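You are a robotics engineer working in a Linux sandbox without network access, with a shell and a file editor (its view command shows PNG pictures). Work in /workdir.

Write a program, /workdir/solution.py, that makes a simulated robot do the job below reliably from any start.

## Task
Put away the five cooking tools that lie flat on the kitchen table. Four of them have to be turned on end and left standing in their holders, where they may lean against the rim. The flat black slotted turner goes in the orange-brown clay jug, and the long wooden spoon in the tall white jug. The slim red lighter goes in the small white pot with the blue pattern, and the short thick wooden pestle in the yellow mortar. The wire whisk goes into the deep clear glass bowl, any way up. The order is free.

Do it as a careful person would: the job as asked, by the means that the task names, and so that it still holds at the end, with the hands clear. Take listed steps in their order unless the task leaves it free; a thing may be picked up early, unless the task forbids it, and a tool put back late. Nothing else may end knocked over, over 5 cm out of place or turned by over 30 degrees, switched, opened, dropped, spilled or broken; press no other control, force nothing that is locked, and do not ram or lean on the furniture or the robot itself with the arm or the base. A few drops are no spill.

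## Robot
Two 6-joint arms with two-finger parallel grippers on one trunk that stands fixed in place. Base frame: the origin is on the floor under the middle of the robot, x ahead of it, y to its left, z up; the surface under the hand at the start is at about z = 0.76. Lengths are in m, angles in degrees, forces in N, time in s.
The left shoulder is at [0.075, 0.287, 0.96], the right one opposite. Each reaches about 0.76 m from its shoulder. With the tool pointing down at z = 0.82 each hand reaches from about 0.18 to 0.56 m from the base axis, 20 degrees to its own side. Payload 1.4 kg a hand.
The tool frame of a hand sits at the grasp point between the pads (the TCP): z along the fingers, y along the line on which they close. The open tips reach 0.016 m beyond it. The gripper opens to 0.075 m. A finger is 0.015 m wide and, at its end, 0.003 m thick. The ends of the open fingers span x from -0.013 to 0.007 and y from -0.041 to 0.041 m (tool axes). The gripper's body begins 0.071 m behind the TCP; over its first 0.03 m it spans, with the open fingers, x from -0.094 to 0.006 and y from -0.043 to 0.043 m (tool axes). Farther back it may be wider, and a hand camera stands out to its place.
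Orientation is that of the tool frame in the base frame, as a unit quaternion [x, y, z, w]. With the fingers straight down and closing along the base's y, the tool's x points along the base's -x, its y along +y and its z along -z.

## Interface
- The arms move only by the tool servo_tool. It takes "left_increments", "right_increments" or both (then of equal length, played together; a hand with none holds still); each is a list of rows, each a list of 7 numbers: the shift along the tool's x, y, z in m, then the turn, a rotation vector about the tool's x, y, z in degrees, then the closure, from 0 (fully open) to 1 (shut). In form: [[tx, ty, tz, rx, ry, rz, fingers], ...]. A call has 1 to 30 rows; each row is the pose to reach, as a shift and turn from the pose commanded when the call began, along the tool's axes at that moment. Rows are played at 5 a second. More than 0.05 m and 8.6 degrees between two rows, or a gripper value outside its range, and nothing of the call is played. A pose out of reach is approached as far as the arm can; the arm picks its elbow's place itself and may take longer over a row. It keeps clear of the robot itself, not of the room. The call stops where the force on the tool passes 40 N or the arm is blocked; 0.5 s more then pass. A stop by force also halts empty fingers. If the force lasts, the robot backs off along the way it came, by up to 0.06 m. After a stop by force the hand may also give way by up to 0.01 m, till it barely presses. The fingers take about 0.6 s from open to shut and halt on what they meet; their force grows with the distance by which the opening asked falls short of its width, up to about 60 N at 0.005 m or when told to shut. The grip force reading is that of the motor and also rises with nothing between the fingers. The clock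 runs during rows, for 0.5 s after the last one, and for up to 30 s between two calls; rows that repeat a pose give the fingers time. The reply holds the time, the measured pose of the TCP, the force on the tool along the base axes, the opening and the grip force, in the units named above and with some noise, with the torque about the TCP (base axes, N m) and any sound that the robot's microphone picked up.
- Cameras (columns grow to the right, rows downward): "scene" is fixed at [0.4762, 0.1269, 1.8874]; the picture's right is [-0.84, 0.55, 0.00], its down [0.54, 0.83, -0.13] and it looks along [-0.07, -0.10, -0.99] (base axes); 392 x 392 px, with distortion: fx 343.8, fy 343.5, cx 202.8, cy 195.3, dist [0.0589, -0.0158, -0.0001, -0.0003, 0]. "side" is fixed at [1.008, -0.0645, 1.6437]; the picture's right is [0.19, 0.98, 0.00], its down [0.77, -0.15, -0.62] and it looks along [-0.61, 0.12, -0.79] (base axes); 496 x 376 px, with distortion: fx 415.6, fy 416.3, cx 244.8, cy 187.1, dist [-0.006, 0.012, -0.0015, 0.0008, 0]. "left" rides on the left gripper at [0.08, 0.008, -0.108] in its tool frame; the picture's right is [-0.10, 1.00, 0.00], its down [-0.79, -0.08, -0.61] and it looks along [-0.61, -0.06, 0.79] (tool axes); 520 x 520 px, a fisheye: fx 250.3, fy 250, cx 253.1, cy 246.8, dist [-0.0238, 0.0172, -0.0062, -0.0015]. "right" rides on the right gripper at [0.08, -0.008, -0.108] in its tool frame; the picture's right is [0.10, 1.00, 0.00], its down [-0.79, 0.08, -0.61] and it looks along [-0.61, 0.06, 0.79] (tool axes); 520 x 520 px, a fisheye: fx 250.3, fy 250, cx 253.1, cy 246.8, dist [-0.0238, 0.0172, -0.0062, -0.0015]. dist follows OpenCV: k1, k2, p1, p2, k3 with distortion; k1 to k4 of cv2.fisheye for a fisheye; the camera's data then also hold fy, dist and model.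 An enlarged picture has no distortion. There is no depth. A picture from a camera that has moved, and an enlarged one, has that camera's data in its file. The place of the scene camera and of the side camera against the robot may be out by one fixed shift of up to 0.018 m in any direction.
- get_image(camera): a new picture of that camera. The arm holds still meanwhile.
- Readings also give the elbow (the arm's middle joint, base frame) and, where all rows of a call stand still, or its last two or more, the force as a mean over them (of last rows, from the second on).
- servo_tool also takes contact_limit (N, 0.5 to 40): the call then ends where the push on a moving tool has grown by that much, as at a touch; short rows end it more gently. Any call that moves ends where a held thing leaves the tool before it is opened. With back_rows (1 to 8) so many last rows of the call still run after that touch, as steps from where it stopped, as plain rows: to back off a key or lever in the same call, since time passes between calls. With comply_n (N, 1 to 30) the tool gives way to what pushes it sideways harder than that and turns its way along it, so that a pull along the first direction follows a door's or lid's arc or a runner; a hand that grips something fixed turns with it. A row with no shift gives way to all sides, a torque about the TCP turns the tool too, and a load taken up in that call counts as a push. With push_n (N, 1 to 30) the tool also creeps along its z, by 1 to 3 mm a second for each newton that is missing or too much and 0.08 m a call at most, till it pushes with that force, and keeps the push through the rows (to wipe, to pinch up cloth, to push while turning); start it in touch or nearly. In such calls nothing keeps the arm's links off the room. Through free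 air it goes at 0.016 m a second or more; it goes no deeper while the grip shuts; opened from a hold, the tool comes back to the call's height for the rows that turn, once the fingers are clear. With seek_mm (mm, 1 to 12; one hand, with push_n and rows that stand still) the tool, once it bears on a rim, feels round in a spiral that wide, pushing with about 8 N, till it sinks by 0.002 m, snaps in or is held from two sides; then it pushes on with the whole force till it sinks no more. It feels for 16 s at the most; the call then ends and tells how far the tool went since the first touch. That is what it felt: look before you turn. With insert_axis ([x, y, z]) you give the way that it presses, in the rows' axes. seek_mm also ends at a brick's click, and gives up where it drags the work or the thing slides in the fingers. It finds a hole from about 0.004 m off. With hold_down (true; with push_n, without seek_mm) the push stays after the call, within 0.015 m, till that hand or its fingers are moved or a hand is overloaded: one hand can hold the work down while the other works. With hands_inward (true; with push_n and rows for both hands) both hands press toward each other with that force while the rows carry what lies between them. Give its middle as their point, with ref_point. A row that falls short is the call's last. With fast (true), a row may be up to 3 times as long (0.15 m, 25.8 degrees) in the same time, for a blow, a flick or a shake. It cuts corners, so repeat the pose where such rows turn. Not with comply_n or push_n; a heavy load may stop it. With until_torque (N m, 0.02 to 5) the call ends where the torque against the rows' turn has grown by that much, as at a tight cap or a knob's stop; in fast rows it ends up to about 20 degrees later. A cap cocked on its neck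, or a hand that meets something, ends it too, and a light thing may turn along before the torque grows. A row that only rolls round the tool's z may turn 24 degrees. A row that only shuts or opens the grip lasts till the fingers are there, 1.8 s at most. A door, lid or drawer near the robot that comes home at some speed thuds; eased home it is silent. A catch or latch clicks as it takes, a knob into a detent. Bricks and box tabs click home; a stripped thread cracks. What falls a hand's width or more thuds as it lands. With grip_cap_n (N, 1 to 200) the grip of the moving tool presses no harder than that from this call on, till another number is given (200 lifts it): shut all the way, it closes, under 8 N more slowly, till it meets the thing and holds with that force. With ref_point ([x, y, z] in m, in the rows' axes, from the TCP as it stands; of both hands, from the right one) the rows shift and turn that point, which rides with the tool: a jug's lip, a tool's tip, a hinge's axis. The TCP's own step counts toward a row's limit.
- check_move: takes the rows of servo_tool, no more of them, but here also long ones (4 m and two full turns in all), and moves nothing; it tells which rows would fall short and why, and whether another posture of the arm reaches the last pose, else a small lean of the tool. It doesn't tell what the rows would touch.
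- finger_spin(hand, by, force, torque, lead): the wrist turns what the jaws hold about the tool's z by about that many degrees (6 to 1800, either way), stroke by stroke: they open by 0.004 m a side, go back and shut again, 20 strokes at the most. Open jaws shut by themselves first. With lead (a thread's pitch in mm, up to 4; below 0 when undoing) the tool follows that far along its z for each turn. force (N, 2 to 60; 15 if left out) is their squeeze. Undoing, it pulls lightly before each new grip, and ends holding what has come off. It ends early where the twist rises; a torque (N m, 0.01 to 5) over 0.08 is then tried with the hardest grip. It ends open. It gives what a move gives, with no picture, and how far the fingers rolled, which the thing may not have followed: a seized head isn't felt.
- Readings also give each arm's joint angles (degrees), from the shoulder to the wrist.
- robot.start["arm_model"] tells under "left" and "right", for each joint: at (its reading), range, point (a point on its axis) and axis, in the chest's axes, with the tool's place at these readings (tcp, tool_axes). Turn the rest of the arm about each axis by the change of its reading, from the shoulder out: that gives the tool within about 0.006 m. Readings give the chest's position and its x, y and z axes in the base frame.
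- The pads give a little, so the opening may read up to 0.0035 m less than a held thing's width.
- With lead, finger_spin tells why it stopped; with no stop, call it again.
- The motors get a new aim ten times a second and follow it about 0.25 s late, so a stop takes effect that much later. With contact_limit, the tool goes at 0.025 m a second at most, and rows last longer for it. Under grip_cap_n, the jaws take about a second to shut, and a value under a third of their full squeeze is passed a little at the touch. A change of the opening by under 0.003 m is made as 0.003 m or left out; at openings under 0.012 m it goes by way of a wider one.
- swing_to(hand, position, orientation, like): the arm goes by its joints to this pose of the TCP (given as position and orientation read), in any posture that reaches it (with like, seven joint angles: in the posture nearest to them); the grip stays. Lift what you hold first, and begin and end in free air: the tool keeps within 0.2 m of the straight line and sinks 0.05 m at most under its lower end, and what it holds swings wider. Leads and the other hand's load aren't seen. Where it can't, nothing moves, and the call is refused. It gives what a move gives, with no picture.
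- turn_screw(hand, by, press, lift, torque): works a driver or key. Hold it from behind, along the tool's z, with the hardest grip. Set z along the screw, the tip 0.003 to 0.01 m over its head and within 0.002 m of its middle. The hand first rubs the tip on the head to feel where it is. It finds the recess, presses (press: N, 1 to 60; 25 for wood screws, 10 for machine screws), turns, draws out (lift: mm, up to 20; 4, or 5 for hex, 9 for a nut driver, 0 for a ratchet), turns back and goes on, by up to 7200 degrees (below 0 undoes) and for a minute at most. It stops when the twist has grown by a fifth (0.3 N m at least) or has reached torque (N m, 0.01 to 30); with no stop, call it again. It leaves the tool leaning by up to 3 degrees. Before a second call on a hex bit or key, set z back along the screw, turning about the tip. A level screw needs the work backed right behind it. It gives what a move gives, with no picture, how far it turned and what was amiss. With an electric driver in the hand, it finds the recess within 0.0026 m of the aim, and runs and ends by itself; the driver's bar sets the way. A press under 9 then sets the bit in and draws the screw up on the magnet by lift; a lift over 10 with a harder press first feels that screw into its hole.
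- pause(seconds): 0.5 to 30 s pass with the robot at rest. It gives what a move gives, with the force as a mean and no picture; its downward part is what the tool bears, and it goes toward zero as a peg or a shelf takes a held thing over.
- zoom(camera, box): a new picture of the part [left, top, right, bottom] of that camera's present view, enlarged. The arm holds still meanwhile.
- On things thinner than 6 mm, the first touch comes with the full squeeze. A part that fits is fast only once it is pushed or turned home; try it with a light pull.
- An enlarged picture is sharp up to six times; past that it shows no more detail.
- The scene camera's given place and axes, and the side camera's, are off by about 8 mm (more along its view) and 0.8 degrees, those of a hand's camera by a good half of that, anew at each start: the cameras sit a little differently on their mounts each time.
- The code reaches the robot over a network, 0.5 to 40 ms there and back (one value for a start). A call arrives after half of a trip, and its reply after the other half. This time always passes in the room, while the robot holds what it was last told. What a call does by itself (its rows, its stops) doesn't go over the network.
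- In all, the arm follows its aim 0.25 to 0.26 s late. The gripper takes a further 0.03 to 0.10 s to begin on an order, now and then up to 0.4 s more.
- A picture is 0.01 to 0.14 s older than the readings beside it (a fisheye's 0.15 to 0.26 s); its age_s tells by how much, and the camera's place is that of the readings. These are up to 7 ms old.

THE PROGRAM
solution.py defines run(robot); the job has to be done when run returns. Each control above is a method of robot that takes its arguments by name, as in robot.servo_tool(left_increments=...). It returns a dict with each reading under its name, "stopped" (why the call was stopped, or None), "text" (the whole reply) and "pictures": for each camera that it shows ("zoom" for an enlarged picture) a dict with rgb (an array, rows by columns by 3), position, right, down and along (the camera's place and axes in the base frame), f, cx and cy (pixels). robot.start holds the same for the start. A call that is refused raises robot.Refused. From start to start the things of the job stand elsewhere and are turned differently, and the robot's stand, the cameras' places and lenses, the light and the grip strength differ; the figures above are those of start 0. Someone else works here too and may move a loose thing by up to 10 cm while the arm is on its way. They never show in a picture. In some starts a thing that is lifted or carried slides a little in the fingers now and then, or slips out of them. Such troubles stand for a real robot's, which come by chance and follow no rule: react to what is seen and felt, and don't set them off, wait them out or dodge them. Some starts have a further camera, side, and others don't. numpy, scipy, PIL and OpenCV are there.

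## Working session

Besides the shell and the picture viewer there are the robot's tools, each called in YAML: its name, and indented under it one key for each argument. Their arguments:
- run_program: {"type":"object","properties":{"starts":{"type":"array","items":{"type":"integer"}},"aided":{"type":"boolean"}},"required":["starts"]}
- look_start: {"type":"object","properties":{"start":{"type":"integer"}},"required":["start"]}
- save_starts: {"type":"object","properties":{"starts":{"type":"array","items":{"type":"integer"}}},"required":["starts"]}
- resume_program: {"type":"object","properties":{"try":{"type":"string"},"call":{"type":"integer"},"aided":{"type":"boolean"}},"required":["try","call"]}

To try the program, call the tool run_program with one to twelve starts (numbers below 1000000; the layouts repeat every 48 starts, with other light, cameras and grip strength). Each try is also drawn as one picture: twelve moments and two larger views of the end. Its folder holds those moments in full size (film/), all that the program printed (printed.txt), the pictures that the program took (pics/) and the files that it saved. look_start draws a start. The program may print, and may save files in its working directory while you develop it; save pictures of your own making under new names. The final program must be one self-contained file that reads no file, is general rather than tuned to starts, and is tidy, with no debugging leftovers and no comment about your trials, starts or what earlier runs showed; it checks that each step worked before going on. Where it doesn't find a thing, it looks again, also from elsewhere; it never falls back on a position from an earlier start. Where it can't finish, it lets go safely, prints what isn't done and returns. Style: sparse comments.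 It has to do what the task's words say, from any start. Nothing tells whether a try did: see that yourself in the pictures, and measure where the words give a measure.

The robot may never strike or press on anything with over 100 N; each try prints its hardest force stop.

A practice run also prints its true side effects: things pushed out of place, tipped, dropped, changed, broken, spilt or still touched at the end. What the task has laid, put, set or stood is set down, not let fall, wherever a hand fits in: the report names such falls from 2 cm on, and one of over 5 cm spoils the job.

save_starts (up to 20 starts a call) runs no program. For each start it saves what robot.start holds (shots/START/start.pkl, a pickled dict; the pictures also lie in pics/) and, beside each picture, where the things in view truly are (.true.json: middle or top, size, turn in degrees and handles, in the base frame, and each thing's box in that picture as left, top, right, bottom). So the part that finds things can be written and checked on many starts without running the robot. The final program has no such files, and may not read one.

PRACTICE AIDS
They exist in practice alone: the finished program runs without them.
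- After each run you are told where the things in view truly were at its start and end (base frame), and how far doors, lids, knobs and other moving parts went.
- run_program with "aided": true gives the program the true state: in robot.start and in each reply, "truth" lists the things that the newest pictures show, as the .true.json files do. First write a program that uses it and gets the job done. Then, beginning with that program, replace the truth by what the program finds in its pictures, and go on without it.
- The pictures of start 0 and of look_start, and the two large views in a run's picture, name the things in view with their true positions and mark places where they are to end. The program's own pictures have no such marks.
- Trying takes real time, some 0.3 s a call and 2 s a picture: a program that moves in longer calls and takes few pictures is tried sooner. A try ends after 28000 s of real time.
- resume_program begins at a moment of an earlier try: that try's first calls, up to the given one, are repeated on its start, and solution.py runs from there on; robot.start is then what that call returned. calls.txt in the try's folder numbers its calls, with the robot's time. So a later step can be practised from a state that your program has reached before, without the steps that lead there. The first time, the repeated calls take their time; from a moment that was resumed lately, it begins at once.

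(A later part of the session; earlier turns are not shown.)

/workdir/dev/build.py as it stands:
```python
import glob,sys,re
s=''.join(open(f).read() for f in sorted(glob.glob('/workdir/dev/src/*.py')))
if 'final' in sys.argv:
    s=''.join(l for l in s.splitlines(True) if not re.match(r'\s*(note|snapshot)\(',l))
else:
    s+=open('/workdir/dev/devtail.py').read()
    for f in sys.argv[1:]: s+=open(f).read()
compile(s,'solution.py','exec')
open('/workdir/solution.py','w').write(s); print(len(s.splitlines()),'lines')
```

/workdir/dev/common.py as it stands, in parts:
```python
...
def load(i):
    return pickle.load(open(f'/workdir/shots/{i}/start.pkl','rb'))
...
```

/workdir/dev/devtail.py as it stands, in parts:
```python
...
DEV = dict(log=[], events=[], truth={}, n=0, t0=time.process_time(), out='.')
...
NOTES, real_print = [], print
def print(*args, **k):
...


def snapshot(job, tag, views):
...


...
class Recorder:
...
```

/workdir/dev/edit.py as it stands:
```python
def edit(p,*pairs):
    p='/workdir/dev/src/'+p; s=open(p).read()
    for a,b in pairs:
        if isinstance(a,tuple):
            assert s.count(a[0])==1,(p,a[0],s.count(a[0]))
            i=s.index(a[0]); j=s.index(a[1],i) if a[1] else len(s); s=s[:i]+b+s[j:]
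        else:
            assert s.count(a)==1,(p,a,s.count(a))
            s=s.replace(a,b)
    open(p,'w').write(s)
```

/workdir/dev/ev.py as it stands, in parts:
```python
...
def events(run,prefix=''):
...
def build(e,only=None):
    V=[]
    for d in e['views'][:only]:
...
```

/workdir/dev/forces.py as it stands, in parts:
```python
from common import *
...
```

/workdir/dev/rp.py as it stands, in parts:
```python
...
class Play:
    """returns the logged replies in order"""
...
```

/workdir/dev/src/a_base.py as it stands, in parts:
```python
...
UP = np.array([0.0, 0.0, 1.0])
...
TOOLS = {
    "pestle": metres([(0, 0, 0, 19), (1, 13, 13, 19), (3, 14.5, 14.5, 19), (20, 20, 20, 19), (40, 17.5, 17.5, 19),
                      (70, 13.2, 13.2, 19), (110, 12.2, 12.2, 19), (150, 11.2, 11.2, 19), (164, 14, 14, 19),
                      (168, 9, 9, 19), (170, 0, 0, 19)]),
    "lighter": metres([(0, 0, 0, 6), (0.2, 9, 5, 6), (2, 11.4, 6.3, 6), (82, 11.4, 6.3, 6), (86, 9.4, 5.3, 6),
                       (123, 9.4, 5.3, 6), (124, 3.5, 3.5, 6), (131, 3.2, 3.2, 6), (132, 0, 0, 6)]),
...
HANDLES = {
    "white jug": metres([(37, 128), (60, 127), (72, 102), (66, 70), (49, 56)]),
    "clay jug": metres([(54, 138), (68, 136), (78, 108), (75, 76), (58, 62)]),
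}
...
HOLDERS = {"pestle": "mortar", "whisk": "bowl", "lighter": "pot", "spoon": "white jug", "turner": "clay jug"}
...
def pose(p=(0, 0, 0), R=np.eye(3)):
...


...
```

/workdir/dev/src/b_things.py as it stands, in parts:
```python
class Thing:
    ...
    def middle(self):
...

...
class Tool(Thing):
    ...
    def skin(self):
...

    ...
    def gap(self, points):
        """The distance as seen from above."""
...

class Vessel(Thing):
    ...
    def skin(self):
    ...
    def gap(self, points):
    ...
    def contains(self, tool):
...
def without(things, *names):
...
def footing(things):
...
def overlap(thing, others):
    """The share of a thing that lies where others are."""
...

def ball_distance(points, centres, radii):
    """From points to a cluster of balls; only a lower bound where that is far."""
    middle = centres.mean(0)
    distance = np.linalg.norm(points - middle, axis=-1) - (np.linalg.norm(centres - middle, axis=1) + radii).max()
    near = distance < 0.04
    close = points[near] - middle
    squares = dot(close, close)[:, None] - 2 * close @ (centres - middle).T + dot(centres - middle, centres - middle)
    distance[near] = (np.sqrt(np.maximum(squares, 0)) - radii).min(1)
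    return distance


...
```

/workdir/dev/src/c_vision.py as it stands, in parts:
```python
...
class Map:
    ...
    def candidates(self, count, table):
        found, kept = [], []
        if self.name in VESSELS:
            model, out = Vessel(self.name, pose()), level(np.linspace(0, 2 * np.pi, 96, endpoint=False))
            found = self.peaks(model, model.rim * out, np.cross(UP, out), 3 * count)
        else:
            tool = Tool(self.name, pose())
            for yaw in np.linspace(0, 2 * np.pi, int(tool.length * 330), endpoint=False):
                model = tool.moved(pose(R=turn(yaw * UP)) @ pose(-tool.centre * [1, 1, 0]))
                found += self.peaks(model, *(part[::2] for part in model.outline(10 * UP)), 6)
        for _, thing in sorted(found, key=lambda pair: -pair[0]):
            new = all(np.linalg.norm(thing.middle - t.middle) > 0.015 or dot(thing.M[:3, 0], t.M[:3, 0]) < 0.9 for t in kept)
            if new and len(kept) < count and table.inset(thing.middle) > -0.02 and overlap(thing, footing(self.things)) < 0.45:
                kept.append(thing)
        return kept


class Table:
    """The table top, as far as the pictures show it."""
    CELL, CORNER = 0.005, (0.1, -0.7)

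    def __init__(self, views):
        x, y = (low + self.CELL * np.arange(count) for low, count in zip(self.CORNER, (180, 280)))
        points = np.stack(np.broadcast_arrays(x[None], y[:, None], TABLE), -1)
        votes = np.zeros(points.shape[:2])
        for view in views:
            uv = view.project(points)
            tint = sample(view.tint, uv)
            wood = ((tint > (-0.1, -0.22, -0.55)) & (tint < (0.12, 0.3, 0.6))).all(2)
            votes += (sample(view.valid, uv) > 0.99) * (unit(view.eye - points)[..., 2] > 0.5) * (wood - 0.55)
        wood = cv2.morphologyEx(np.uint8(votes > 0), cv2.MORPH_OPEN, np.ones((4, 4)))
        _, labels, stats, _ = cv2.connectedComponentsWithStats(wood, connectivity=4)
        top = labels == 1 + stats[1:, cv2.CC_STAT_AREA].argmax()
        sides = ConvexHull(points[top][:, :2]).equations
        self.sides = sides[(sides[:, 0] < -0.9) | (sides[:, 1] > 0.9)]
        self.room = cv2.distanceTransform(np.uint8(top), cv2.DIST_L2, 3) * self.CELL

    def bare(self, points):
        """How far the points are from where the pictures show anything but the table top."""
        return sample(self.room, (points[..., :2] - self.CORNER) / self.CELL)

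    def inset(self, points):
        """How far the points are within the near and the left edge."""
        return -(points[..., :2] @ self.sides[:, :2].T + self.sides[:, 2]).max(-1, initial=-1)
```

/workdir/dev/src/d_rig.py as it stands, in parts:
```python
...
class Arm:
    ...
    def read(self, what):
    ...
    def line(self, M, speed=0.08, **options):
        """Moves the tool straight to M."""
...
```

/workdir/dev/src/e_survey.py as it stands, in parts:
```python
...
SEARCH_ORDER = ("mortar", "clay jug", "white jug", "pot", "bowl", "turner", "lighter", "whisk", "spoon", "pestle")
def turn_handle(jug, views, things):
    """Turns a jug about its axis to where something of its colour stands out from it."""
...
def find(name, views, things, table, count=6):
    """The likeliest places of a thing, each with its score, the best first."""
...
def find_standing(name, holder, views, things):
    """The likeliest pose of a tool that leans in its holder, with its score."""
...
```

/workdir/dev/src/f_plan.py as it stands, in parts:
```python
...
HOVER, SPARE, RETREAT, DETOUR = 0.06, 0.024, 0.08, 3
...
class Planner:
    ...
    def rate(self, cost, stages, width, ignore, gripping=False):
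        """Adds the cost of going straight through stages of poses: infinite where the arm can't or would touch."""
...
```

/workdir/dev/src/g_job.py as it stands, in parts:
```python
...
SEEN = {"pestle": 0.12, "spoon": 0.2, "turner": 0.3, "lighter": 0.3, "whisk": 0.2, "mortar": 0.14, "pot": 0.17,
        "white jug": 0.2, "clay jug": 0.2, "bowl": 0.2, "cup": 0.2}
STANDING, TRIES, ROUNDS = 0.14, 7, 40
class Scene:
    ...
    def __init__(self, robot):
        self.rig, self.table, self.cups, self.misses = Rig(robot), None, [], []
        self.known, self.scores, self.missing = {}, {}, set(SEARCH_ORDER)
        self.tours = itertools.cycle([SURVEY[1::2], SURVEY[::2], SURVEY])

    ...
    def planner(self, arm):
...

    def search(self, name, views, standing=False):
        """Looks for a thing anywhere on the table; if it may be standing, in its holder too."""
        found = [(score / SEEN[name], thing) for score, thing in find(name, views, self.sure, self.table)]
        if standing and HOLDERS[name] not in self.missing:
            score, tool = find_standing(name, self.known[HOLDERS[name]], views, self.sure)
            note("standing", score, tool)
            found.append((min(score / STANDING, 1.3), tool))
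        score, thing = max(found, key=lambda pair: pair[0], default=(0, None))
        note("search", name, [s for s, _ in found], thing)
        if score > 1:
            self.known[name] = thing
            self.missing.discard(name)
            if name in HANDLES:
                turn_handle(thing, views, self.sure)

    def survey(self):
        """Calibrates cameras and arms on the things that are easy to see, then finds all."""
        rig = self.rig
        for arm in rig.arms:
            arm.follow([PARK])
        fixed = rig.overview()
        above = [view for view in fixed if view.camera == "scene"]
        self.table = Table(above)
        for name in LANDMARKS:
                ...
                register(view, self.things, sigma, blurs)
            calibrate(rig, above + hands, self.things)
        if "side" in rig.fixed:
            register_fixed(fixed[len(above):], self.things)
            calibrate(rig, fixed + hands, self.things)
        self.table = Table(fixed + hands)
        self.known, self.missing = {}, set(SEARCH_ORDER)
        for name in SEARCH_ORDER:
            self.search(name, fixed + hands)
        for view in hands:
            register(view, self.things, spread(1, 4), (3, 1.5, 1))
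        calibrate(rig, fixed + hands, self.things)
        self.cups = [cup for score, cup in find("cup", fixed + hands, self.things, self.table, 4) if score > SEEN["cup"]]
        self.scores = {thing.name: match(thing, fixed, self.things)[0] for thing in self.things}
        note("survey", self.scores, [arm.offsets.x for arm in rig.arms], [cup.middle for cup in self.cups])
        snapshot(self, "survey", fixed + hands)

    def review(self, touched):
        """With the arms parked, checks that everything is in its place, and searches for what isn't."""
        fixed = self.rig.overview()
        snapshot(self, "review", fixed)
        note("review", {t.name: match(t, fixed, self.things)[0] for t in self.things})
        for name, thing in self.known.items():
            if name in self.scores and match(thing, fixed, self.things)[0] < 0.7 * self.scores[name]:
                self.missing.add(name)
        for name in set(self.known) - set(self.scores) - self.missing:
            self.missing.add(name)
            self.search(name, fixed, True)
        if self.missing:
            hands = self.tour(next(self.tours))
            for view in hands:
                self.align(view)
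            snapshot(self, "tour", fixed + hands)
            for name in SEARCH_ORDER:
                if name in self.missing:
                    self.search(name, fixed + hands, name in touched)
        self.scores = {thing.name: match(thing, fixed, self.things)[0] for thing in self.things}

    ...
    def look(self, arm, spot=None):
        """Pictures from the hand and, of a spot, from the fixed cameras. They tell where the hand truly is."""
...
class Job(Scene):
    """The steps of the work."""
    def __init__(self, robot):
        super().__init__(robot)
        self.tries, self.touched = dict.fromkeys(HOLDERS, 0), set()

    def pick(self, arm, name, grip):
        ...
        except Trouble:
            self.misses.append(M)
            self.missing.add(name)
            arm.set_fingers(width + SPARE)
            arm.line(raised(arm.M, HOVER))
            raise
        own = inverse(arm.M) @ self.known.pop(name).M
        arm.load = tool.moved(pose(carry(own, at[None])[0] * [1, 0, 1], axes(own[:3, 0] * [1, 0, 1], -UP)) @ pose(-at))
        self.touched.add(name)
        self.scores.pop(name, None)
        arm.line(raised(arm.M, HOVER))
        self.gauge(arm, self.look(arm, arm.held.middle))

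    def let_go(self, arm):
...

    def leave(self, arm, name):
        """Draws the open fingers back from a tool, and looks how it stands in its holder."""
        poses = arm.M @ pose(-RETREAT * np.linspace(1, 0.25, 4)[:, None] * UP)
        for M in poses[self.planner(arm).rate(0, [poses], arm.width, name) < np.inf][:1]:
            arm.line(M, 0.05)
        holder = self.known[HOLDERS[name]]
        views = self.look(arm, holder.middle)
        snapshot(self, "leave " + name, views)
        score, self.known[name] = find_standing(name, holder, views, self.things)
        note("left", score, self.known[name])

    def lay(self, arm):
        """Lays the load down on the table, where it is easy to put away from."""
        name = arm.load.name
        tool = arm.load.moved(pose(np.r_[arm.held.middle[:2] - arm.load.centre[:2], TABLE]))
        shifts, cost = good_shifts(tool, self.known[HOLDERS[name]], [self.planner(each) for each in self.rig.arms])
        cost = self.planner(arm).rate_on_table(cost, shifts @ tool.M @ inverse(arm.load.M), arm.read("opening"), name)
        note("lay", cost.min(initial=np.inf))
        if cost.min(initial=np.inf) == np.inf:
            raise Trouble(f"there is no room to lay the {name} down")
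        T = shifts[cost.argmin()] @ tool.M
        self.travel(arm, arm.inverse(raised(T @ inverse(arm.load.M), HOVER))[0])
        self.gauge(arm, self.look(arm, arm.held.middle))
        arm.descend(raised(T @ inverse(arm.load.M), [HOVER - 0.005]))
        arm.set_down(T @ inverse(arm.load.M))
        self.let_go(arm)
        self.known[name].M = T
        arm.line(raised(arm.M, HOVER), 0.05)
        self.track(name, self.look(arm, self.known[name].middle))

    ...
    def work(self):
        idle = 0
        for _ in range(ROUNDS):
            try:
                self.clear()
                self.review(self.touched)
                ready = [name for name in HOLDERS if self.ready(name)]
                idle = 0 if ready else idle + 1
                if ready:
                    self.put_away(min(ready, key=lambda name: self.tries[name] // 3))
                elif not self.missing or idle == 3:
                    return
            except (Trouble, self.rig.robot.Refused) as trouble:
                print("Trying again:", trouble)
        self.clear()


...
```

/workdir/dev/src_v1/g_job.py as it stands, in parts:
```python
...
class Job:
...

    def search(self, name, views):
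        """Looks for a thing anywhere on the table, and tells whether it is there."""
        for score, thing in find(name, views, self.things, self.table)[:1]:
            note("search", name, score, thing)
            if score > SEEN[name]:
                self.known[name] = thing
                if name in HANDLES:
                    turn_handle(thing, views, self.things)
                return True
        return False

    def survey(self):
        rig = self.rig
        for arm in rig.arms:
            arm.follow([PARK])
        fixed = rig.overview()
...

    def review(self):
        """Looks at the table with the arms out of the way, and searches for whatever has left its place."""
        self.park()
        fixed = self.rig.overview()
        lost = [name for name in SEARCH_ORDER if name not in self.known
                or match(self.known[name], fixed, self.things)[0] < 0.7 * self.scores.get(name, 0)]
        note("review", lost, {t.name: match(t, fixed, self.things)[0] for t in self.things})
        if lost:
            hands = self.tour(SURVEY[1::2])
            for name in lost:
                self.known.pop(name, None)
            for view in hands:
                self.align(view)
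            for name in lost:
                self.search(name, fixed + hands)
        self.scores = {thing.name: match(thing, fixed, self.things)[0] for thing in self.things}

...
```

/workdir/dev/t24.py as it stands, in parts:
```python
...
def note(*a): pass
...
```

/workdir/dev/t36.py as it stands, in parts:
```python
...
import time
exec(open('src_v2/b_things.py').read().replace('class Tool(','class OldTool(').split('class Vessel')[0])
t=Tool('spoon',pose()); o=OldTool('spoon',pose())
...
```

```bash
cd /workdir/dev; cat > /tmp/e.py <<'EOF'
import sys; sys.path.insert(0,'/workdir/dev')
from edit import edit
edit('c_vision.py',('''            if new and len(kept) < count and table.inset(thing.middle) > -0.02 and overlap(thing, footing(self.things)) < 0.45:
                kept.append(thing)
''','''            if new and len(kept) < count and table.inset(thing.middle) > -0.02 and has_room(thing, self.things):
                kept.append(thing)
'''),('''        self.sides = sides[(sides[:, 0] < -0.9) | (sides[:, 1] > 0.9)]
''','''        self.sides = np.r_[sides[(sides[:, 0] < -0.9) | (sides[:, 1] > 0.9)], [(1, 0, -self.REACH)]]
'''),('''    CELL, CORNER = 0.005, (0.1, -0.7)''','''    CELL, CORNER, REACH = 0.005, (0.1, -0.7), 0.83'''),
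('''"""How far the points are within the near and the left edge."""''','''"""How far the points are within the near and the left edge, and within reach."""'''))
edit('b_things.py',('''def ball_distance(''','''def has_room(thing, others):
    within = any(vessel.gap(thing.skin()).min() < -0.015 for vessel in without(others, *TOOLS))
    return not within and overlap(thing, footing(others)) < 0.45


def ball_distance('''))
EOF
python3 /tmp/e.py
cat > t42.py <<'EOF'
# standing vs lying scores on reviews and tours
from ev import *
import sys
for r in sys.argv[1:]:
    seen=set()
    for e in events(r):
        if e['tag'] not in ('review','tour'): continue
        V,T,tb=build(e); K={t.name:t for t in T}
        if tb.sides[-1,0]!=1: tb.sides=np.r_[tb.sides,[(1,0,-0.83)]]
        for n in HOLDERS:
            if n in K and (n,e['tag']) not in seen and e['truth'][n]['centre'][2]>0.81:
                seen.add((n,e['tag'])); o=f"{r[-3:]} {e['tag']:6s} {n:8s}"
                for W in (V,V[:6]+V[8:]):
                    S=without(T,n)
                    s,t=find_standing(n,K[HOLDERS[n]],W,S); L=find(n,W,S,tb)
                    o+=f" | st {s:.2f} err {np.linalg.norm((t.middle-e['truth'][n]['centre'])*1000):.0f} ly {L[0][0] if L else 0:.2f}"+(f" {L[0][1].middle[:2]}" if L and L[0][0]>SEEN[n] else '')
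                print(o,flush=True)
EOF
export OMP_NUM_THREADS=1; (timeout 560 python3 t42.py 010_start{252,253,257,249} > /tmp/p0.txt &  timeout 560 python3 t42.py 010_start{260,280,282,285} > /tmp/p1.txt; wait); cat /tmp/p0.txt /tmp/p1.txt
```

```text
252 review pestle   | st 0.23 err 2 ly 0.17 [ 0.47 -0.24] | st 0.21 err 6 ly 0.17 [ 0.68 -0.49]
252 tour   pestle   | st 0.20 err 1 ly 0.09 | st 0.19 err 2 ly 0.12
252 review whisk    | st 0.46 err 19 ly 0.21 [0.35 0.2 ] | st 0.50 err 26 ly 0.26 [0.35 0.25]
252 review lighter  | st 0.51 err 3 ly 0.06 | st 0.44 err 5 ly 0.07
252 review spoon    | st 0.32 err 17 ly 0.07 | st 0.44 err 23 ly 0.08
252 review turner   | st 0.22 err 15 ly 0.10 | st 0.42 err 19 ly 0.13
253 review pestle   | st 0.32 err 16 ly 0.19 [ 0.84 -0.06] | st 0.30 err 14 ly 0.18 [ 0.84 -0.06]
253 tour   pestle   | st 0.22 err 14 ly 0.16 [ 0.84 -0.05] | st 0.22 err 14 ly 0.19 [ 0.82 -0.07]
253 review whisk    | st 0.30 err 20 ly 0.21 [ 0.41 -0.22] | st 0.47 err 19 ly 0.20 [ 0.41 -0.2 ]
253 review lighter  | st 0.53 err 15 ly 0.09 | st 0.50 err 13 ly 0.09
253 review spoon    | st 0.44 err 11 ly 0.14 | st 0.64 err 14 ly 0.13
253 review turner   | st 0.43 err 17 ly 0.13 | st 0.24 err 12 ly 0.09
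257 review pestle   | st 0.45 err 14 ly 0.18 [ 0.38 -0.11] | st 0.52 err 17 ly 0.23 [ 0.81 -0.  ]
257 tour   pestle   | st 0.35 err 14 ly 0.17 [ 0.81 -0.  ] | st 0.38 err 15 ly 0.19 [ 0.79 -0.  ]
257 review whisk    | st 0.35 err 22 ly 0.19 | st 0.49 err 23 ly 0.26 [0.57 0.43]
257 review lighter  | st 0.48 err 10 ly 0.07 | st 0.54 err 21 ly 0.08
257 review spoon    | st 0.28 err 13 ly 0.15 | st 0.43 err 26 ly 0.17
257 review turner   | st 0.20 err 17 ly 0.10 | st 0.48 err 14 ly 0.17
249 review pestle   | st 0.51 err 4 ly 0.15 [0.76 0.12] | st 0.50 err 6 ly 0.15 [ 0.44 -0.21]
249 review whisk    | st 0.36 err 15 ly 0.22 [ 0.43 -0.22] | st 0.41 err 15 ly 0.24 [ 0.43 -0.22]
249 review lighter  | st 0.43 err 7 ly 0.07 | st 0.49 err 7 ly 0.07
249 review spoon    | st 0.27 err 10 ly 0.12 | st 0.44 err 6 ly 0.16
249 review turner   | st 0.24 err 11 ly 0.08 | st 0.58 err 18 ly 0.31 [0.8  0.18]
260 review pestle   | st 0.41 err 5 ly 0.16 [ 0.43 -0.06] | st 0.35 err 9 ly 0.17 [0.84 0.03]
260 tour   pestle   | st 0.31 err 5 ly 0.14 [0.84 0.04] | st 0.27 err 5 ly 0.18 [0.85 0.03]
260 review whisk    | st 0.46 err 4 ly 0.20 | st 0.44 err 58 ly 0.25 [ 0.42 -0.14]
260 review lighter  | st 0.47 err 4 ly 0.08 | st 0.47 err 6 ly 0.23
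260 review spoon    | st 0.38 err 13 ly 0.12 | st 0.45 err 13 ly 0.24 [ 0.69 -0.27]
260 review turner   | st 0.22 err 16 ly 0.15 | st 0.40 err 8 ly 0.15
280 review pestle   | st 0.41 err 9 ly 0.16 [ 0.84 -0.16] | st 0.46 err 13 ly 0.21 [ 0.85 -0.17]
280 tour   pestle   | st 0.32 err 8 ly 0.11 | st 0.34 err 9 ly 0.14 [ 0.85 -0.15]
280 review whisk    | st 0.43 err 15 ly 0.17 | st 0.40 err 23 ly 0.24 [0.76 0.44]
280 review lighter  | st 0.50 err 13 ly 0.07 | st 0.49 err 17 ly 0.08
280 review spoon    | st 0.30 err 14 ly 0.10 | st 0.46 err 24 ly 0.12
280 tour   whisk    | st 0.39 err 15 ly 0.15 | st 0.40 err 14 ly 0.19
280 tour   lighter  | st 0.38 err 7 ly 0.05 | st 0.34 err 14 ly 0.08
280 tour   spoon    | st 0.40 err 10 ly 0.08 | st 0.39 err 10 ly 0.08
280 review turner   | st 0.23 err 15 ly 0.05 | st 0.46 err 11 ly 0.20
282 review pestle   | st 0.24 err 10 ly 0.16 [ 0.86 -0.03] | st 0.22 err 11 ly 0.18 [ 0.43 -0.17]
282 tour   pestle   | st 0.24 err 10 ly 0.15 [ 0.86 -0.03] | st 0.24 err 10 ly 0.24 [ 0.84 -0.03]
282 review lighter  | st 0.43 err 11 ly 0.08 | st 0.48 err 7 ly 0.06
282 review spoon    | st 0.38 err 17 ly 0.11 | st 0.57 err 12 ly 0.16
282 review turner   | st 0.27 err 7 ly 0.06 | st 0.42 err 15 ly 0.12
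285 review pestle   | st 0.21 err 17 ly 0.22 [0.66 0.08] | st 0.20 err 21 ly 0.34 [0.65 0.09]
285 review whisk    | st 0.38 err 9 ly 0.22 [ 0.41 -0.22] | st 0.43 err 14 ly 0.19
285 review lighter  | st 0.40 err 15 ly 0.07 | st 0.43 err 15 ly 0.12
285 review spoon    | st 0.35 err 15 ly 0.14 | st 0.49 err 25 ly 0.15
285 review turner   | st 0.35 err 18 ly 0.09 | st 0.34 err 26 ly 0.04
```

```bash
cd /workdir/dev; cat > /tmp/e.py <<'EOF'
import sys; sys.path.insert(0,'/workdir/dev')
from edit import edit
edit('c_vision.py',('(0.1, -0.7), 0.83','(0.1, -0.7), 0.78'))
edit('g_job.py',(('    def search(self, name, views, standing=False):','    def survey(self)'),'''    def search(self, name, views):
        """Looks for a thing anywhere on the table and, if it has left the hand there, in its holder."""
        found = [pair for pair in find(name, views, self.sure, self.table) if pair[0] > SEEN[name]]
        if name in self.released and HOLDERS[name] not in self.missing:
            score, tool = find_standing(name, self.known[HOLDERS[name]], views, self.sure)
            note("standing", score, tool)
            found += [(1.4 * score, tool)] if score > STANDING else []
        note("search", name, [s for s, _ in found], [t for _, t in found[:1]])
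        if found:
            self.known[name] = max(found, key=lambda pair: pair[0])[1]
            self.missing.discard(name)
            if name in HANDLES:
                turn_handle(self.known[name], views, self.sure)

'''),
('''        self.known, self.scores, self.missing = {}, {}, set(SEARCH_ORDER)
        self.tours''','''        self.known, self.scores, self.missing, self.released = {}, {}, set(SEARCH_ORDER), set()
        self.tours'''),
('def review(self, touched):','def review(self):'),
('''        for name in set(self.known) - set(self.scores) - self.missing:
            self.missing.add(name)
            self.search(name, fixed, True)
''','''        for name in self.released - set(self.scores) - self.missing:
            self.missing.add(name)
            self.search(name, fixed)
            if self.known[name].lying:
                self.missing.add(name)
'''),
('self.search(name, fixed + hands, name in touched)','self.search(name, fixed + hands)'),
('self.tries, self.touched = dict.fromkeys(HOLDERS, 0), set()','self.tries = dict.fromkeys(HOLDERS, 0)'),
('''        self.touched.add(name)
''','''        self.released.discard(name)
'''),
(('    def leave(self, arm, name):','    def lay(self, arm)'),'''    def leave(self, arm):
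        """Lets go and draws the fingers back. Over the load's holder, looks how it stands there."""
        name, holder = arm.load.name, self.known[HOLDERS[arm.load.name]]
        self.let_go(arm)
        poses = arm.M @ pose(-RETREAT * np.linspace(1, 0.25, 4)[:, None] * UP)
        if holder.gap(self.known[name].skin()).min() < 0.03:
            self.released.add(name)
        for M in poses[self.planner(arm).rate(0, [poses], arm.width, name) < np.inf][:1]:
            arm.line(M, 0.05)
        del self.known[name]
        if name in self.released:
            views = self.look(arm, holder.middle)
            snapshot(self, "leave " + name, views)
            score, self.known[name] = find_standing(name, holder, views, self.things)
            note("left", score, self.known[name])

'''),
('''        self.let_go(arm)
        self.leave(arm, name)

    def put_away''','''        self.leave(arm)

    def put_away'''),
('''                name = arm.load.name
                self.missing.add(name)
                self.let_go(arm)
                self.leave(arm, name)
''','''                self.missing.add(arm.load.name)
                self.leave(arm)
'''),
('self.review(self.touched)','self.review()'))
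EOF
python3 /tmp/e.py; sed -n '/def leave/,/def lay/p' src/g_job.py; ls /workdir/shots | head -100 | tr '\n' ' '; python3 - <<'EOF'
import glob,pickle
for f in sorted(glob.glob('/workdir/shots/*/start.pkl'),key=lambda f:int(f.split('/')[-2])):
    s=pickle.load(open(f,'rb'))
    if 'side' not in s['pictures']: print(f.split('/')[-2],end=' ')
EOF
```

```text
    def leave(self, arm):
        """Lets go and draws the fingers back. Over the load's holder, looks how it stands there."""
        name, holder = arm.load.name, self.known[HOLDERS[arm.load.name]]
        self.let_go(arm)
        poses = arm.M @ pose(-RETREAT * np.linspace(1, 0.25, 4)[:, None] * UP)
        if holder.gap(self.known[name].skin()).min() < 0.03:
            self.released.add(name)
        for M in poses[self.planner(arm).rate(0, [poses], arm.width, name) < np.inf][:1]:
            arm.line(M, 0.05)
        del self.known[name]
        if name in self.released:
            views = self.look(arm, holder.middle)
            snapshot(self, "leave " + name, views)
            score, self.known[name] = find_standing(name, holder, views, self.things)
            note("left", score, self.known[name])

    def lay(self, arm):
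0 1 10 11 12 13 14 15 16 17 18 19 2 20 21 22 23 24 25 26 27 28 29 3 30 31 32 33 34 35 36 37 38 39 4 40 41 42 43 44 45 46 47 48 49 5 50 51 52 53 54 55 56 57 58 59 6 7 8 9 
```

```bash
cd /workdir/dev; cat > /tmp/e.py <<'EOF'
import sys; sys.path.insert(0,'/workdir/dev')
from edit import edit
edit('g_job.py',('''            score, tool = find_standing(name, self.known[HOLDERS[name]], views, self.sure)
            note("standing", score, tool)
            found += [(1.4 * score, tool)] if score > STANDING else []
''','''            holder = self.known[HOLDERS[name]]
            score, tool = find_standing(name, holder, views, self.sure)
            note("standing", score, tool)
            found += [(1.4 * score, tool)] if score > STANDING and holder.contains(tool) else []
'''))
EOF
python3 /tmp/e.py; python3 build.py; cp -r src src_v3
```

```text
1693 lines
```

run_program:
  starts: [330,335,327,289,295,296,298,299,306,316,322,331]
  aided: true

```text
start 330: the simulator could not run this start; take another

start 335: the program ran to its end; ended at 631 s after 378 calls; force stops 0; side effects: none; picture: runs/011_start335/film.png
truly, at the start (base frame, m): pestle middle [0.416, -0.302, 0.783], turned -84.0 degrees; mortar top [0.695, -0.266, 0.774], turned -84.0 degrees; turner middle [0.413, 0.176, 0.77], turned 89.0 degrees; clay jug top [0.669, 0.113, 0.765], turned -11.0 degrees; wooden spoon middle [0.403, -0.18, 0.77], turned -91.0 degrees; milk jug top [0.663, -0.085, 0.765], turned 92.0 degrees; lighter middle [0.545, 0.017, 0.766], turned 0.0 degrees; lighter pot top [0.531, -0.142, 0.765], turned -38.0 degrees; whisk middle [0.517, 0.355, 0.787], turned 98.0 degrees; glass bowl middle [0.747, 0.371, 0.796], turned 82.0 degrees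; blue and white pot middle [0.531, -0.142, 0.808], turned -38.0 degrees
truly, at the end (base frame, m): pestle middle [0.652, -0.286, 0.857], turned 34.0 degrees; mortar top [0.695, -0.266, 0.774], turned -84.0 degrees; turner middle [0.713, 0.1, 0.907], turned -15.0 degrees; clay jug top [0.669, 0.113, 0.765], turned -11.0 degrees; wooden spoon middle [0.689, -0.091, 0.903], turned -5.0 degrees; milk jug top [0.663, -0.085, 0.765], turned 92.0 degrees; lighter middle [0.538, -0.16, 0.829], turned 18.0 degrees; lighter pot top [0.531, -0.142, 0.765], turned -38.0 degrees; whisk middle [0.776, 0.448, 0.837], turned 84.0 degrees; glass bowl middle [0.747, 0.371, 0.796], turned 82.0 degrees

start 327: the simulator could not run this start; take another

start 289: the simulator could not run this start; take another

start 295: the program ran to its end; ended at 736 s after 475 calls; force stops 0; side effects: none; picture: runs/011_start295/film.png
truly, at the start (base frame, m): pestle middle [0.416, -0.252, 0.783], turned -84.0 degrees; mortar top [0.676, -0.202, 0.774], turned -58.0 degrees; turner middle [0.38, 0.23, 0.77], turned -90.0 degrees; clay jug top [0.66, 0.14, 0.765], turned -90.0 degrees; wooden spoon middle [0.403, -0.13, 0.77], turned -91.0 degrees; milk jug top [0.66, -0.007, 0.765], turned -114.0 degrees; lighter middle [0.545, 0.067, 0.766], turned 0.0 degrees; lighter pot top [0.484, -0.127, 0.765], turned 4.0 degrees; whisk middle [0.48, 0.3, 0.787], turned -90.0 degrees; glass bowl middle [0.617, 0.343, 0.796], turned 180.0 degrees; blue and white pot middle [0.484, -0.127, 0.808], turned 4.0 degrees; mug middle [0.62, -0.492, 0.806], turned -130.0 degrees; water glass middle [0.64, -0.35, 0.808], turned -90.0 degrees
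truly, at the end (base frame, m): pestle middle [0.718, -0.228, 0.858], turned 112.0 degrees; mortar top [0.676, -0.202, 0.774], turned -58.0 degrees; turner middle [0.705, 0.132, 0.908], turned 0.0 degrees; clay jug top [0.66, 0.14, 0.765], turned -90.0 degrees; wooden spoon middle [0.687, -0.01, 0.903], turned -5.0 degrees; milk jug top [0.66, -0.007, 0.765], turned -114.0 degrees; lighter middle [0.487, -0.147, 0.829], turned -2.0 degrees; lighter pot top [0.484, -0.127, 0.765], turned 4.0 degrees; whisk middle [0.692, 0.346, 0.843], turned -5.0 degrees; glass bowl middle [0.617, 0.343, 0.796], turned 180.0 degrees
#79 Trying again: the pestle can't be brought into the mortar as it is held
#191 Trying again: the left arm stopped: stopped in row 4 (left hand): the held thing left the tool; the commanded pose is now the measured one

start 296: the simulator could not run this start; take another

start 298: the simulator could not run this start; take another

start 299: the program ran to its end; ended at 765 s after 465 calls; force stops 0; side effects: none; picture: runs/011_start299/film.png
truly, at the start (base frame, m): pestle middle [0.416, -0.252, 0.783], turned -84.0 degrees; mortar top [0.659, -0.219, 0.774], turned 98.0 degrees; turner middle [0.38, 0.23, 0.77], turned -90.0 degrees; clay jug top [0.66, 0.14, 0.765], turned -90.0 degrees; wooden spoon middle [0.403, -0.13, 0.77], turned -91.0 degrees; milk jug top [0.646, -0.013, 0.765], turned 19.0 degrees; lighter middle [0.545, 0.067, 0.766], turned 0.0 degrees; lighter pot top [0.482, -0.07, 0.765], turned -97.0 degrees; whisk middle [0.478, 0.321, 0.787], turned 96.0 degrees; glass bowl middle [0.703, 0.385, 0.796], turned 178.0 degrees; blue and white pot middle [0.482, -0.07, 0.808], turned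 -97.0 degrees; clay jug middle [0.676, 0.14, 0.843], turned -90.0 degrees; mug middle [0.62, -0.492, 0.806], turned -130.0 degrees; water glass middle [0.64, -0.35, 0.808], turned -90.0 degrees; milk jug middle [0.658, -0.009, 0.835], turned 19.0 degrees
truly, at the end (base frame, m): pestle middle [0.631, -0.181, 0.855], turned -165.0 degrees; mortar top [0.659, -0.219, 0.774], turned 98.0 degrees; turner middle [0.696, 0.114, 0.908], turned -37.0 degrees; wooden spoon middle [0.672, -0.016, 0.904], turned 3.0 degrees; milk jug top [0.646, -0.013, 0.765], turned 19.0 degrees; lighter middle [0.497, -0.083, 0.829], turned -121.0 degrees; lighter pot top [0.482, -0.07, 0.765], turned -97.0 degrees; whisk middle [0.699, 0.461, 0.844], turned 88.0 degrees; glass bowl middle [0.703, 0.385, 0.796], turned 178.0 degrees
#290 Trying again: the turner has been moved
#345 Trying again: the clay jug isn't where it was

start 306: the simulator could not run this start; take another

start 316: the program did not end by itself; ended at 77 s after 50 calls; force stops 0; side effects: none; picture: runs/011_start316/film.png
truly, at the start (base frame, m): pestle middle [0.466, -0.302, 0.783], turned -84.0 degrees; mortar top [0.664, -0.25, 0.774], turned 106.0 degrees; turner middle [0.428, 0.233, 0.77], turned -92.0 degrees; clay jug top [0.728, 0.098, 0.765], turned 8.0 degrees; wooden spoon middle [0.453, -0.18, 0.77], turned -91.0 degrees; milk jug top [0.688, -0.092, 0.765], turned 96.0 degrees; lighter middle [0.595, 0.017, 0.766], turned 0.0 degrees; lighter pot top [0.58, -0.09, 0.765], turned -90.0 degrees; whisk middle [0.514, 0.236, 0.787], turned 90.0 degrees; glass bowl middle [0.665, 0.369, 0.796], turned 0.0 degrees; blue and white pot middle [0.58, -0.09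, 0.808], turned -90.0 degrees
truly, at the end (base frame, m): pestle middle [0.466, -0.302, 0.783], turned -84.0 degrees; mortar top [0.664, -0.25, 0.774], turned 106.0 degrees; turner middle [0.428, 0.233, 0.77], turned -92.0 degrees; clay jug top [0.728, 0.098, 0.765], turned 8.0 degrees; wooden spoon middle [0.453, -0.18, 0.77], turned -91.0 degrees; milk jug top [0.688, -0.092, 0.765], turned 96.0 degrees; lighter middle [0.595, 0.017, 0.766], turned 0.0 degrees; lighter pot top [0.58, -0.09, 0.765], turned -90.0 degrees; whisk middle [0.514, 0.236, 0.787], turned 90.0 degrees; glass bowl middle [0.665, 0.369, 0.796], turned 0.0 degrees

start 322: the program ran to its end; ended at 539 s after 362 calls; force stops 0; side effects: none; picture: runs/011_start322/film.png
truly, at the start (base frame, m): pestle middle [0.416, -0.352, 0.783], turned -84.0 degrees; mortar top [0.68, -0.309, 0.774], turned 101.0 degrees; turner middle [0.359, 0.103, 0.77], turned -105.0 degrees; clay jug top [0.648, 0.022, 0.765], turned -98.0 degrees; wooden spoon middle [0.403, -0.23, 0.77], turned -91.0 degrees; milk jug top [0.635, -0.154, 0.765], turned -2.0 degrees; lighter middle [0.545, -0.033, 0.766], turned 0.0 degrees; lighter pot top [0.484, -0.173, 0.765], turned -175.0 degrees; whisk middle [0.48, 0.2, 0.787], turned -90.0 degrees; glass bowl middle [0.659, 0.305, 0.796], turned -70.0 degrees; blue and white pot middle [0.484, -0.173, 0.808], turned -175.0 degrees; clay jug middle [0.664, 0.02, 0.843], turned -98.0 degrees
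truly, at the end (base frame, m): pestle middle [0.667, -0.266, 0.852], turned -172.0 degrees; mortar top [0.68, -0.309, 0.774], turned 101.0 degrees; turner middle [0.683, -0.007, 0.908], turned -41.0 degrees; clay jug top [0.648, 0.022, 0.765], turned -98.0 degrees; wooden spoon middle [0.665, -0.152, 0.913], turned 21.0 degrees; milk jug top [0.635, -0.154, 0.765], turned -2.0 degrees; lighter middle [0.489, -0.179, 0.823], turned -130.0 degrees; lighter pot top [0.484, -0.173, 0.765], turned -175.0 degrees; whisk middle [0.654, 0.38, 0.845], turned 91.0 degrees; glass bowl middle [0.659, 0.305, 0.796], turned -70.0 degrees
#174 Trying again: the fingers missed the lighter

start 331: the program ran to its end; ended at 776 s after 442 calls; force stops 0; side effects: none; picture: runs/011_start331/film.png
truly, at the start (base frame, m): pestle middle [0.416, -0.302, 0.783], turned -84.0 degrees; mortar top [0.657, -0.262, 0.774], turned 0.0 degrees; turner middle [0.38, 0.18, 0.77], turned -90.0 degrees; clay jug top [0.66, 0.09, 0.765], turned -90.0 degrees; wooden spoon middle [0.403, -0.18, 0.77], turned -91.0 degrees; milk jug top [0.689, -0.056, 0.765], turned -106.0 degrees; lighter middle [0.545, 0.017, 0.766], turned 0.0 degrees; lighter pot top [0.488, -0.181, 0.765], turned -164.0 degrees; whisk middle [0.48, 0.25, 0.787], turned -90.0 degrees; glass bowl middle [0.7, 0.353, 0.796], turned -177.0 degrees; blue and white pot middle [0.488, -0.181, 0.808], turned -164.0 degrees
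truly, at the end (base frame, m): pestle middle [0.633, -0.304, 0.856], turned 35.0 degrees; mortar top [0.657, -0.262, 0.774], turned 0.0 degrees; turner middle [0.698, 0.065, 0.908], turned -33.0 degrees; wooden spoon middle [0.716, -0.055, 0.903], turned 3.0 degrees; milk jug top [0.689, -0.056, 0.765], turned -105.0 degrees; lighter middle [0.507, -0.188, 0.83], turned 52.0 degrees; lighter pot top [0.488, -0.181, 0.765], turned -164.0 degrees; whisk middle [0.705, 0.273, 0.839], turned -84.0 degrees; glass bowl middle [0.7, 0.353, 0.796], turned -177.0 degrees
#135 Trying again: the whisk has been moved
#336 Trying again: the left arm stopped: stopped in row 5 (left hand): the held thing left the tool; the commanded pose is now the measured one
```

```bash
cd /workdir/runs; ls -d 011*; ls -la 011_start316 011_start330 2>&1 | head -40; cat 011_start316/printed.txt; tail -5 011_start316/calls.txt; df -h /workdir /tmp; du -sh /workdir/runs; free -m
```

```text
011_start289
011_start295
011_start296
011_start298
011_start299
011_start306
011_start316
011_start322
011_start327
011_start330
011_start331
011_start335
011_start316:
total 1168
drwxr-xr-x  4 agent agent    4096 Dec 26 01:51 .
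drwxr-xr-x 46 agent agent    4096 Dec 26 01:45 ..
-rw-r--r--  1 agent agent     911 Jan  1  1970 calls.txt
drwxr-xr-x  2 agent agent    4096 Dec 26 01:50 film
-rw-r--r--  1 agent agent 1086354 Jan  1  1970 film.png
drwxr-xr-x  2 agent agent    4096 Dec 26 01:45 pics
-rw-r--r--  1 agent agent       0 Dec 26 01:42 printed.txt
-rw-r--r--  1 agent agent   83540 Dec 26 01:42 solution.py

011_start330:
total 100
drwxr-xr-x  4 agent agent  4096 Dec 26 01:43 .
drwxr-xr-x 46 agent agent  4096 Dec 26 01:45 ..
drwxr-xr-x  2 agent agent  4096 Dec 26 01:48 .link
drwxr-xr-x  2 agent agent  4096 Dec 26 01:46 pics
-rw-r--r--  1 agent agent     0 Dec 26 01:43 printed.txt
-rw-r--r--  1 agent agent 83540 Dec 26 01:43 solution.py
46 68.6 s get_image
47 71.9 s servo_tool
48 73.0 s pause
49 73.0 s get_image
50 77.3 s servo_tool
Filesystem      Size  Used Avail Use% Mounted on
/dev/vda        252G  6.0G   76G   8% /
/dev/vda        252G  6.0G   76G   8% /
4.2G	/workdir/runs
               total        used        free      shared  buff/cache   available
Mem:            3984         367        3283          13         564        3617
Swap:              0           0           0
```

```bash
cd /workdir/dev; cat > t43.py <<'EOF'
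exec(open('/workdir/dev/rp.py').read())
import sys,resource,tracemalloc
P=Play(sys.argv[1]); print({o['pictures'][k]['rgb'].shape for n,t,kw,o in P.log for k in o.get('pictures',{})})
P.log=P.log[:60]
import gc; gc.collect()
def snapshot(*a): pass
DEV['out']='/tmp'
tracemalloc.start()
job=Job(Recorder(P))
pf=find
def find(*a,**k):
    tracemalloc.reset_peak(); r=pf(*a,**k); real_print(a[0],[x>>20 for x in tracemalloc.get_traced_memory()]); return r
try: job.survey()
except Done: pass
real_print([x>>20 for x in tracemalloc.get_traced_memory()],resource.getrusage(0).ru_maxrss>>10)
EOF
OMP_NUM_THREADS=1 python3 t43.py 011_start335 2>&1 | cut -c1-150 | grep -v search; python3 -c "
import resource,cv2,numpy,scipy.spatial,scipy.spatial.transform;print(resource.getrusage(0).ru_maxrss>>10)"; rm -rf /workdir/runs/011_start{289,296,298,306,327,330}
```

```text
#0 {(392, 392, 3), (375, 496, 3), (520, 520, 3)}
mortar [68, 162]
clay jug [70, 181]
turner [70, 183]
lighter [70, 183]
whisk [71, 183]
mortar [317, 430]
clay jug [317, 430]
white jug [317, 430]
pot [317, 430]
bowl [317, 430]
turner [317, 430]
lighter [317, 430]
whisk [317, 430]
spoon [324, 436]
pestle [324, 443]
cup [324, 437]
#50 c131 survey morta=0.488 clay =0.448 white=0.421 pot=0.480 bowl=0.280 turne=0.585 light=0.618 whisk=0.366 spoon=0.468 pestl=0.256 ([-0.151  0.244  
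[0, 437] 587
77
```

```bash
cd /workdir/runs; sed -n '/#5[0-9] /,/#12[0-9] /p' 011_start295/notes.txt | grep -v -e bias -e route -e descend -e vessel | cut -c1-230 | head -50
```

```text
#50 c60 search mortar (0.475) ([mortar mid [ 0.669 -0.204  0.847] x [ 0.999 -0.037 -0.   ]])
#50 c63 search clay jug (0.526) ([clay jug mid [0.651 0.139 0.926] x [ 0.999  0.048 -0.   ]])
#50 c66 search white jug (0.448) ([white jug mid [ 0.65  -0.009  0.912] x [ 0.999 -0.038 -0.   ]])
#50 c70 search pot (0.519) ([pot mid [ 0.473 -0.129  0.856] x [ 1.    -0.004  0.   ]])
#50 c73 search bowl (0.465 0.338) ([bowl mid [0.607 0.342 0.83 ] x [1.    0.015 0.   ]])
#50 c77 search turner (0.634) ([turner mid [0.369 0.228 0.775] x [-0.001 -1.     0.002] err [-11  -2   5] true yaw -90.0 tilt 0])
#50 c81 search lighter (0.682 0.535 0.364 0.355) ([lighter mid [0.534 0.065 0.766] x [-0.005 -1.     0.002] err [-11  -2   0] true yaw 0.0 tilt 90])
#50 c86 search whisk (0.395 0.262) ([whisk mid [0.469 0.3   0.78 ] x [ 0.017 -1.    -0.004] err [-11   0  -7] true yaw -90.0 tilt 0])
#50 c90 search spoon (0.497 0.395 0.356 0.355 0.277 0.261) ([spoon mid [ 0.392 -0.133  0.769] x [-0.023 -1.     0.001] err [-11  -3  -1] true yaw -91.0 tilt 10])
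#50 c94 search pestle (0.343 0.293 0.235 0.211 0.181 0.130) ([pestle mid [ 0.405 -0.254  0.782] x [-0.996 -0.089  0.012] err [-11  -2  -1] true yaw -84.0 tilt 87])
#50 c107 survey morta=0.505 clay =0.501 white=0.436 pot=0.527 bowl=0.317 turne=0.518 light=0.542 whisk=0.400 spoon=0.446 pestl=0.332 ([ 0.745  0.427 -0.01   2.673  1.866  0.039] [ 0.534  0.318  0.738  2.451  1.844 -2.087]) ([ 0.63
#58 c108 review morta=0.502 clay =0.503 white=0.438 pot=0.528 bowl=0.314 turne=0.516 light=0.543 whisk=0.398 spoon=0.446 pestl=0.332
#58 c108 plan pestle 3.071 right [ 0.145 -0.349  0.     1.     2.   ] 0
#64 c110 track pestle 0.340 (0.303 0.221 0.193) [pestle mid [ 0.405 -0.253  0.781] x [-0.996 -0.084  0.029] err [-11  -1  -2] true yaw -84.0 tilt 87]
#69 c110 shut 0.023 0.023
#74 c111 gauge 0.467 (0.467 233) [ 2.085  0.806  0.177 -2.205  1.134 -2.9  ] [pestle mid [ 0.4   -0.254  0.83 ] x [-0.995 -0.091  0.047] err [-8  0 -3] true yaw -83.0 tilt 85]
#74 c111 placing 0.773 [-0.399 -0.286  0.871] [-0.265 -0.265  0.927]
#79 c112 track mortar 0.420 (0.421 0.052) [mortar mid [ 0.671 -0.204  0.847] x [ 0.993 -0.12  -0.   ]]
#79 c112 gauge -0.073 (0.042 268) [ -4.3  26.1  -0.5 -14.7   1.8  -0.1] [pestle mid [ 0.624 -0.201  0.95 ] x [-0.145 -0.659  0.738] err [-36  80 -28] true yaw 36.0 tilt 64]
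#79 c112 placing inf [0.375 0.    0.927] [0.375 0.    0.927]
#79 PRINT Trying again: the pestle can't be brought into the mortar as it is held
#79 c112 lay 0.495
#85 c113 gauge 0.107 (0.059 160) [ 0.9 -1.4 -0.2  6.2 -1.2 -4.2] [pestle mid [ 0.507 -0.399  0.845] x [ 0.019  0.998 -0.053] err [-13 -16  24] true yaw -168.0 tilt 57]
#97 c114 track pestle 0.275 (0.255 0.197 0.195) [pestle mid [ 0.501 -0.382  0.772] x [-0.013  1.     0.004] err [-10  -2  -4] true yaw -178.0 tilt 92]
#106 c115 review morta=0.499 clay =0.501 white=0.438 pot=0.527 bowl=0.313 turne=0.518 light=0.541 whisk=0.401 spoon=0.126 pestl=0.280
#128 c122 search spoon (0.556 0.393 0.386 0.366 0.330 0.269) ([spoon mid [ 0.395 -0.132  0.767] x [-0.048 -0.999  0.001] err [-10  -2  -1] true yaw -93.0 tilt 13])
```

```bash
cd /workdir/dev; python3 ev.py 011_start295 74:02 79 85:02 97:0; python3 forces.py 011_start295 68 95 | cut -c1-200
```

```text
68 right 2 rows [ 3.4 -0.2  7.3] [-0.  -0.   0.2] g0.38 | p [ 361.1 -254.1  787.9] F [0.5, -0.5, 2.2] q [7.6, 13.8, 0.0, 139.3, 3.1, 89.2, 4.6] open 0.0469 0.0 None []
69 right 3 rows [0. 0. 0.] [0. 0. 0.] g1.00 | p [ 360.4 -253.9  786.6] F [-2.6, -0.8, 1.0] q [7.7, 14.0, 0.0, 139.3, 3.1, 89.2, 4.6] open 0.0234 52.1 None []
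70 right 4 rows [-23.3   2.7 -55.9] [ 0.  0. -0.] g1.00 | p [ 353.1 -255.8  838.9] F [0.3, -0.7, -4.7] q [7.5, 4.5, 0.0, 134.4, 19.1, 89.2, 4.5] open 0.0234 52.1 None []
71 right pause | p [ 353.2 -255.7  838.9] F [-0.4, 0.7, -3.0] q [7.5, 4.6, 0.0, 134.4, 19.1, 89.2, 4.5] open 0.0234 52.0 None []
75 right 28 rows [-301.7   -1.   -56.6] [ 61.1  24.9 -93.5] g1.00 | p [ 612.9 -247.9 1013. ] F [-4.4, -2.4, 0.5] q [22.7, 43.1, 0.0, 72.7, 22.9, 149.7, -96.6] open 0.0241 51.9 None []
76 right pause | p [ 613.2 -247.9 1013.5] F [-4.6, -2.3, -0.9] q [22.7, 43.1, 0.0, 72.7, 22.7, 149.8, -96.7] open 0.0241 52.1 None []
80 right 30 rows [ 60.5 209.9  97.1] [-57.2  37.9 127. ] g1.00 | p [ 510.3 -429.2  901.3] F [1.2, 0.5, 1.5] q [-12.5, 49.0, 0.0, 52.3, 71.4, 109.2, 39.0] open 0.0238 52.1 None []
81 right 10 rows [89.5 79.9  6.4] [-7.8 24.6 39.4] g1.00 | p [ 523.9 -333.3  860.2] F [5.0, -2.2, 3.6] q [-10.4, 45.0, 0.0, 69.8, 62.0, 87.5, 82.9] open 0.0234 52.1 None []
82 right pause | p [ 523.8 -333.2  860. ] F [3.7, -2.7, 4.4] q [-10.4, 45.0, 0.0, 69.8, 62.0, 87.5, 82.9] open 0.0234 51.9 None []
86 right 2 rows [ 7.6 -9.2  7.3] [ 1.4  3.  -1. ] g1.00 | p [ 519.5 -322.7  855. ] F [-5.9, 1.0, 2.7] q [-10.3, 45.1, 0.0, 71.5, 61.1, 84.4, 81.8] open 0.0234 52.3 None []
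87 right 3 rows [-6.5 -5.7 45. ] [ 0.9 -0.1  0.1] g1.00 | p [ 517.  -308.9  819.5] F [3.4, 0.5, 5.1] q [-9.5, 47.2, 0.0, 76.7, 54.1, 82.0, 81.7] open 0.0234 52.0 None []
88 right 2 rows [-19.   -1.6  19.8] [ 0.8 -2.7  1. ] g1.00 | p [ 516.3 -321.3  797.6] F [4.3, 0.5, 3.5] q [-10.2, 49.7, 0.0, 76.9, 52.1, 84.3, 81.5] open 0.0234 51.9 None []
89 right 2 rows [-4.3 -0.   6. ] [ 0.  -0.4  0.4] g1.00 | p [ 514.5 -325.6  790. ] F [-2.1, 3.2, 3.3] q [-10.6, 50.5, 0.0, 77.1, 51.5, 84.8, 81.4] open 0.0234 52.2 None []
90 right 1 rows [0.2 1.8 4.8] [-0.5  0.1  0.1] g1.00 | p [ 515.5 -325.3  785.4] F [1.1, 0.8, 4.6] q [-10.5, 51.1, 0.0, 77.3, 50.7, 84.8, 81.6] open 0.0234 52.2 None []
91 right 3 rows [0. 0. 0.] [0. 0. 0.] g0.62 | p [ 511.5 -326.4  779.9] F [-2.7, 1.5, 3.5] q [-10.9, 51.5, 0.0, 78.0, 50.3, 84.4, 81.7] open 0.0283 0.0 None []
92 right 3 rows [0. 0. 0.] [0. 0. 0.] g0.37 | p [ 503.4 -325.8  780.5] F [-2.8, 1.4, 5.1] q [-11.1, 51.5, 0.0, 78.0, 52.4, 84.3, 81.7] open 0.0473 0.0 None []
93 right 7 rows [  6.3  -2.  -59.8] [-0. -0. -0.] g0.37 | p [ 501.5 -325.2  821.5] F [0.6, 0.3, -1.7] q [-11.1, 47.7, 0.0, 74.9, 59.8, 84.3, 81.8] open 0.0473 0.2 None []
94 right pause | p [ 501.6 -325.2  821.6] F [1.3, 0.1, -2.3] q [-11.1, 47.7, 0.0, 74.8, 59.8, 84.3, 81.8] open 0.0473 0.0 None []
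```

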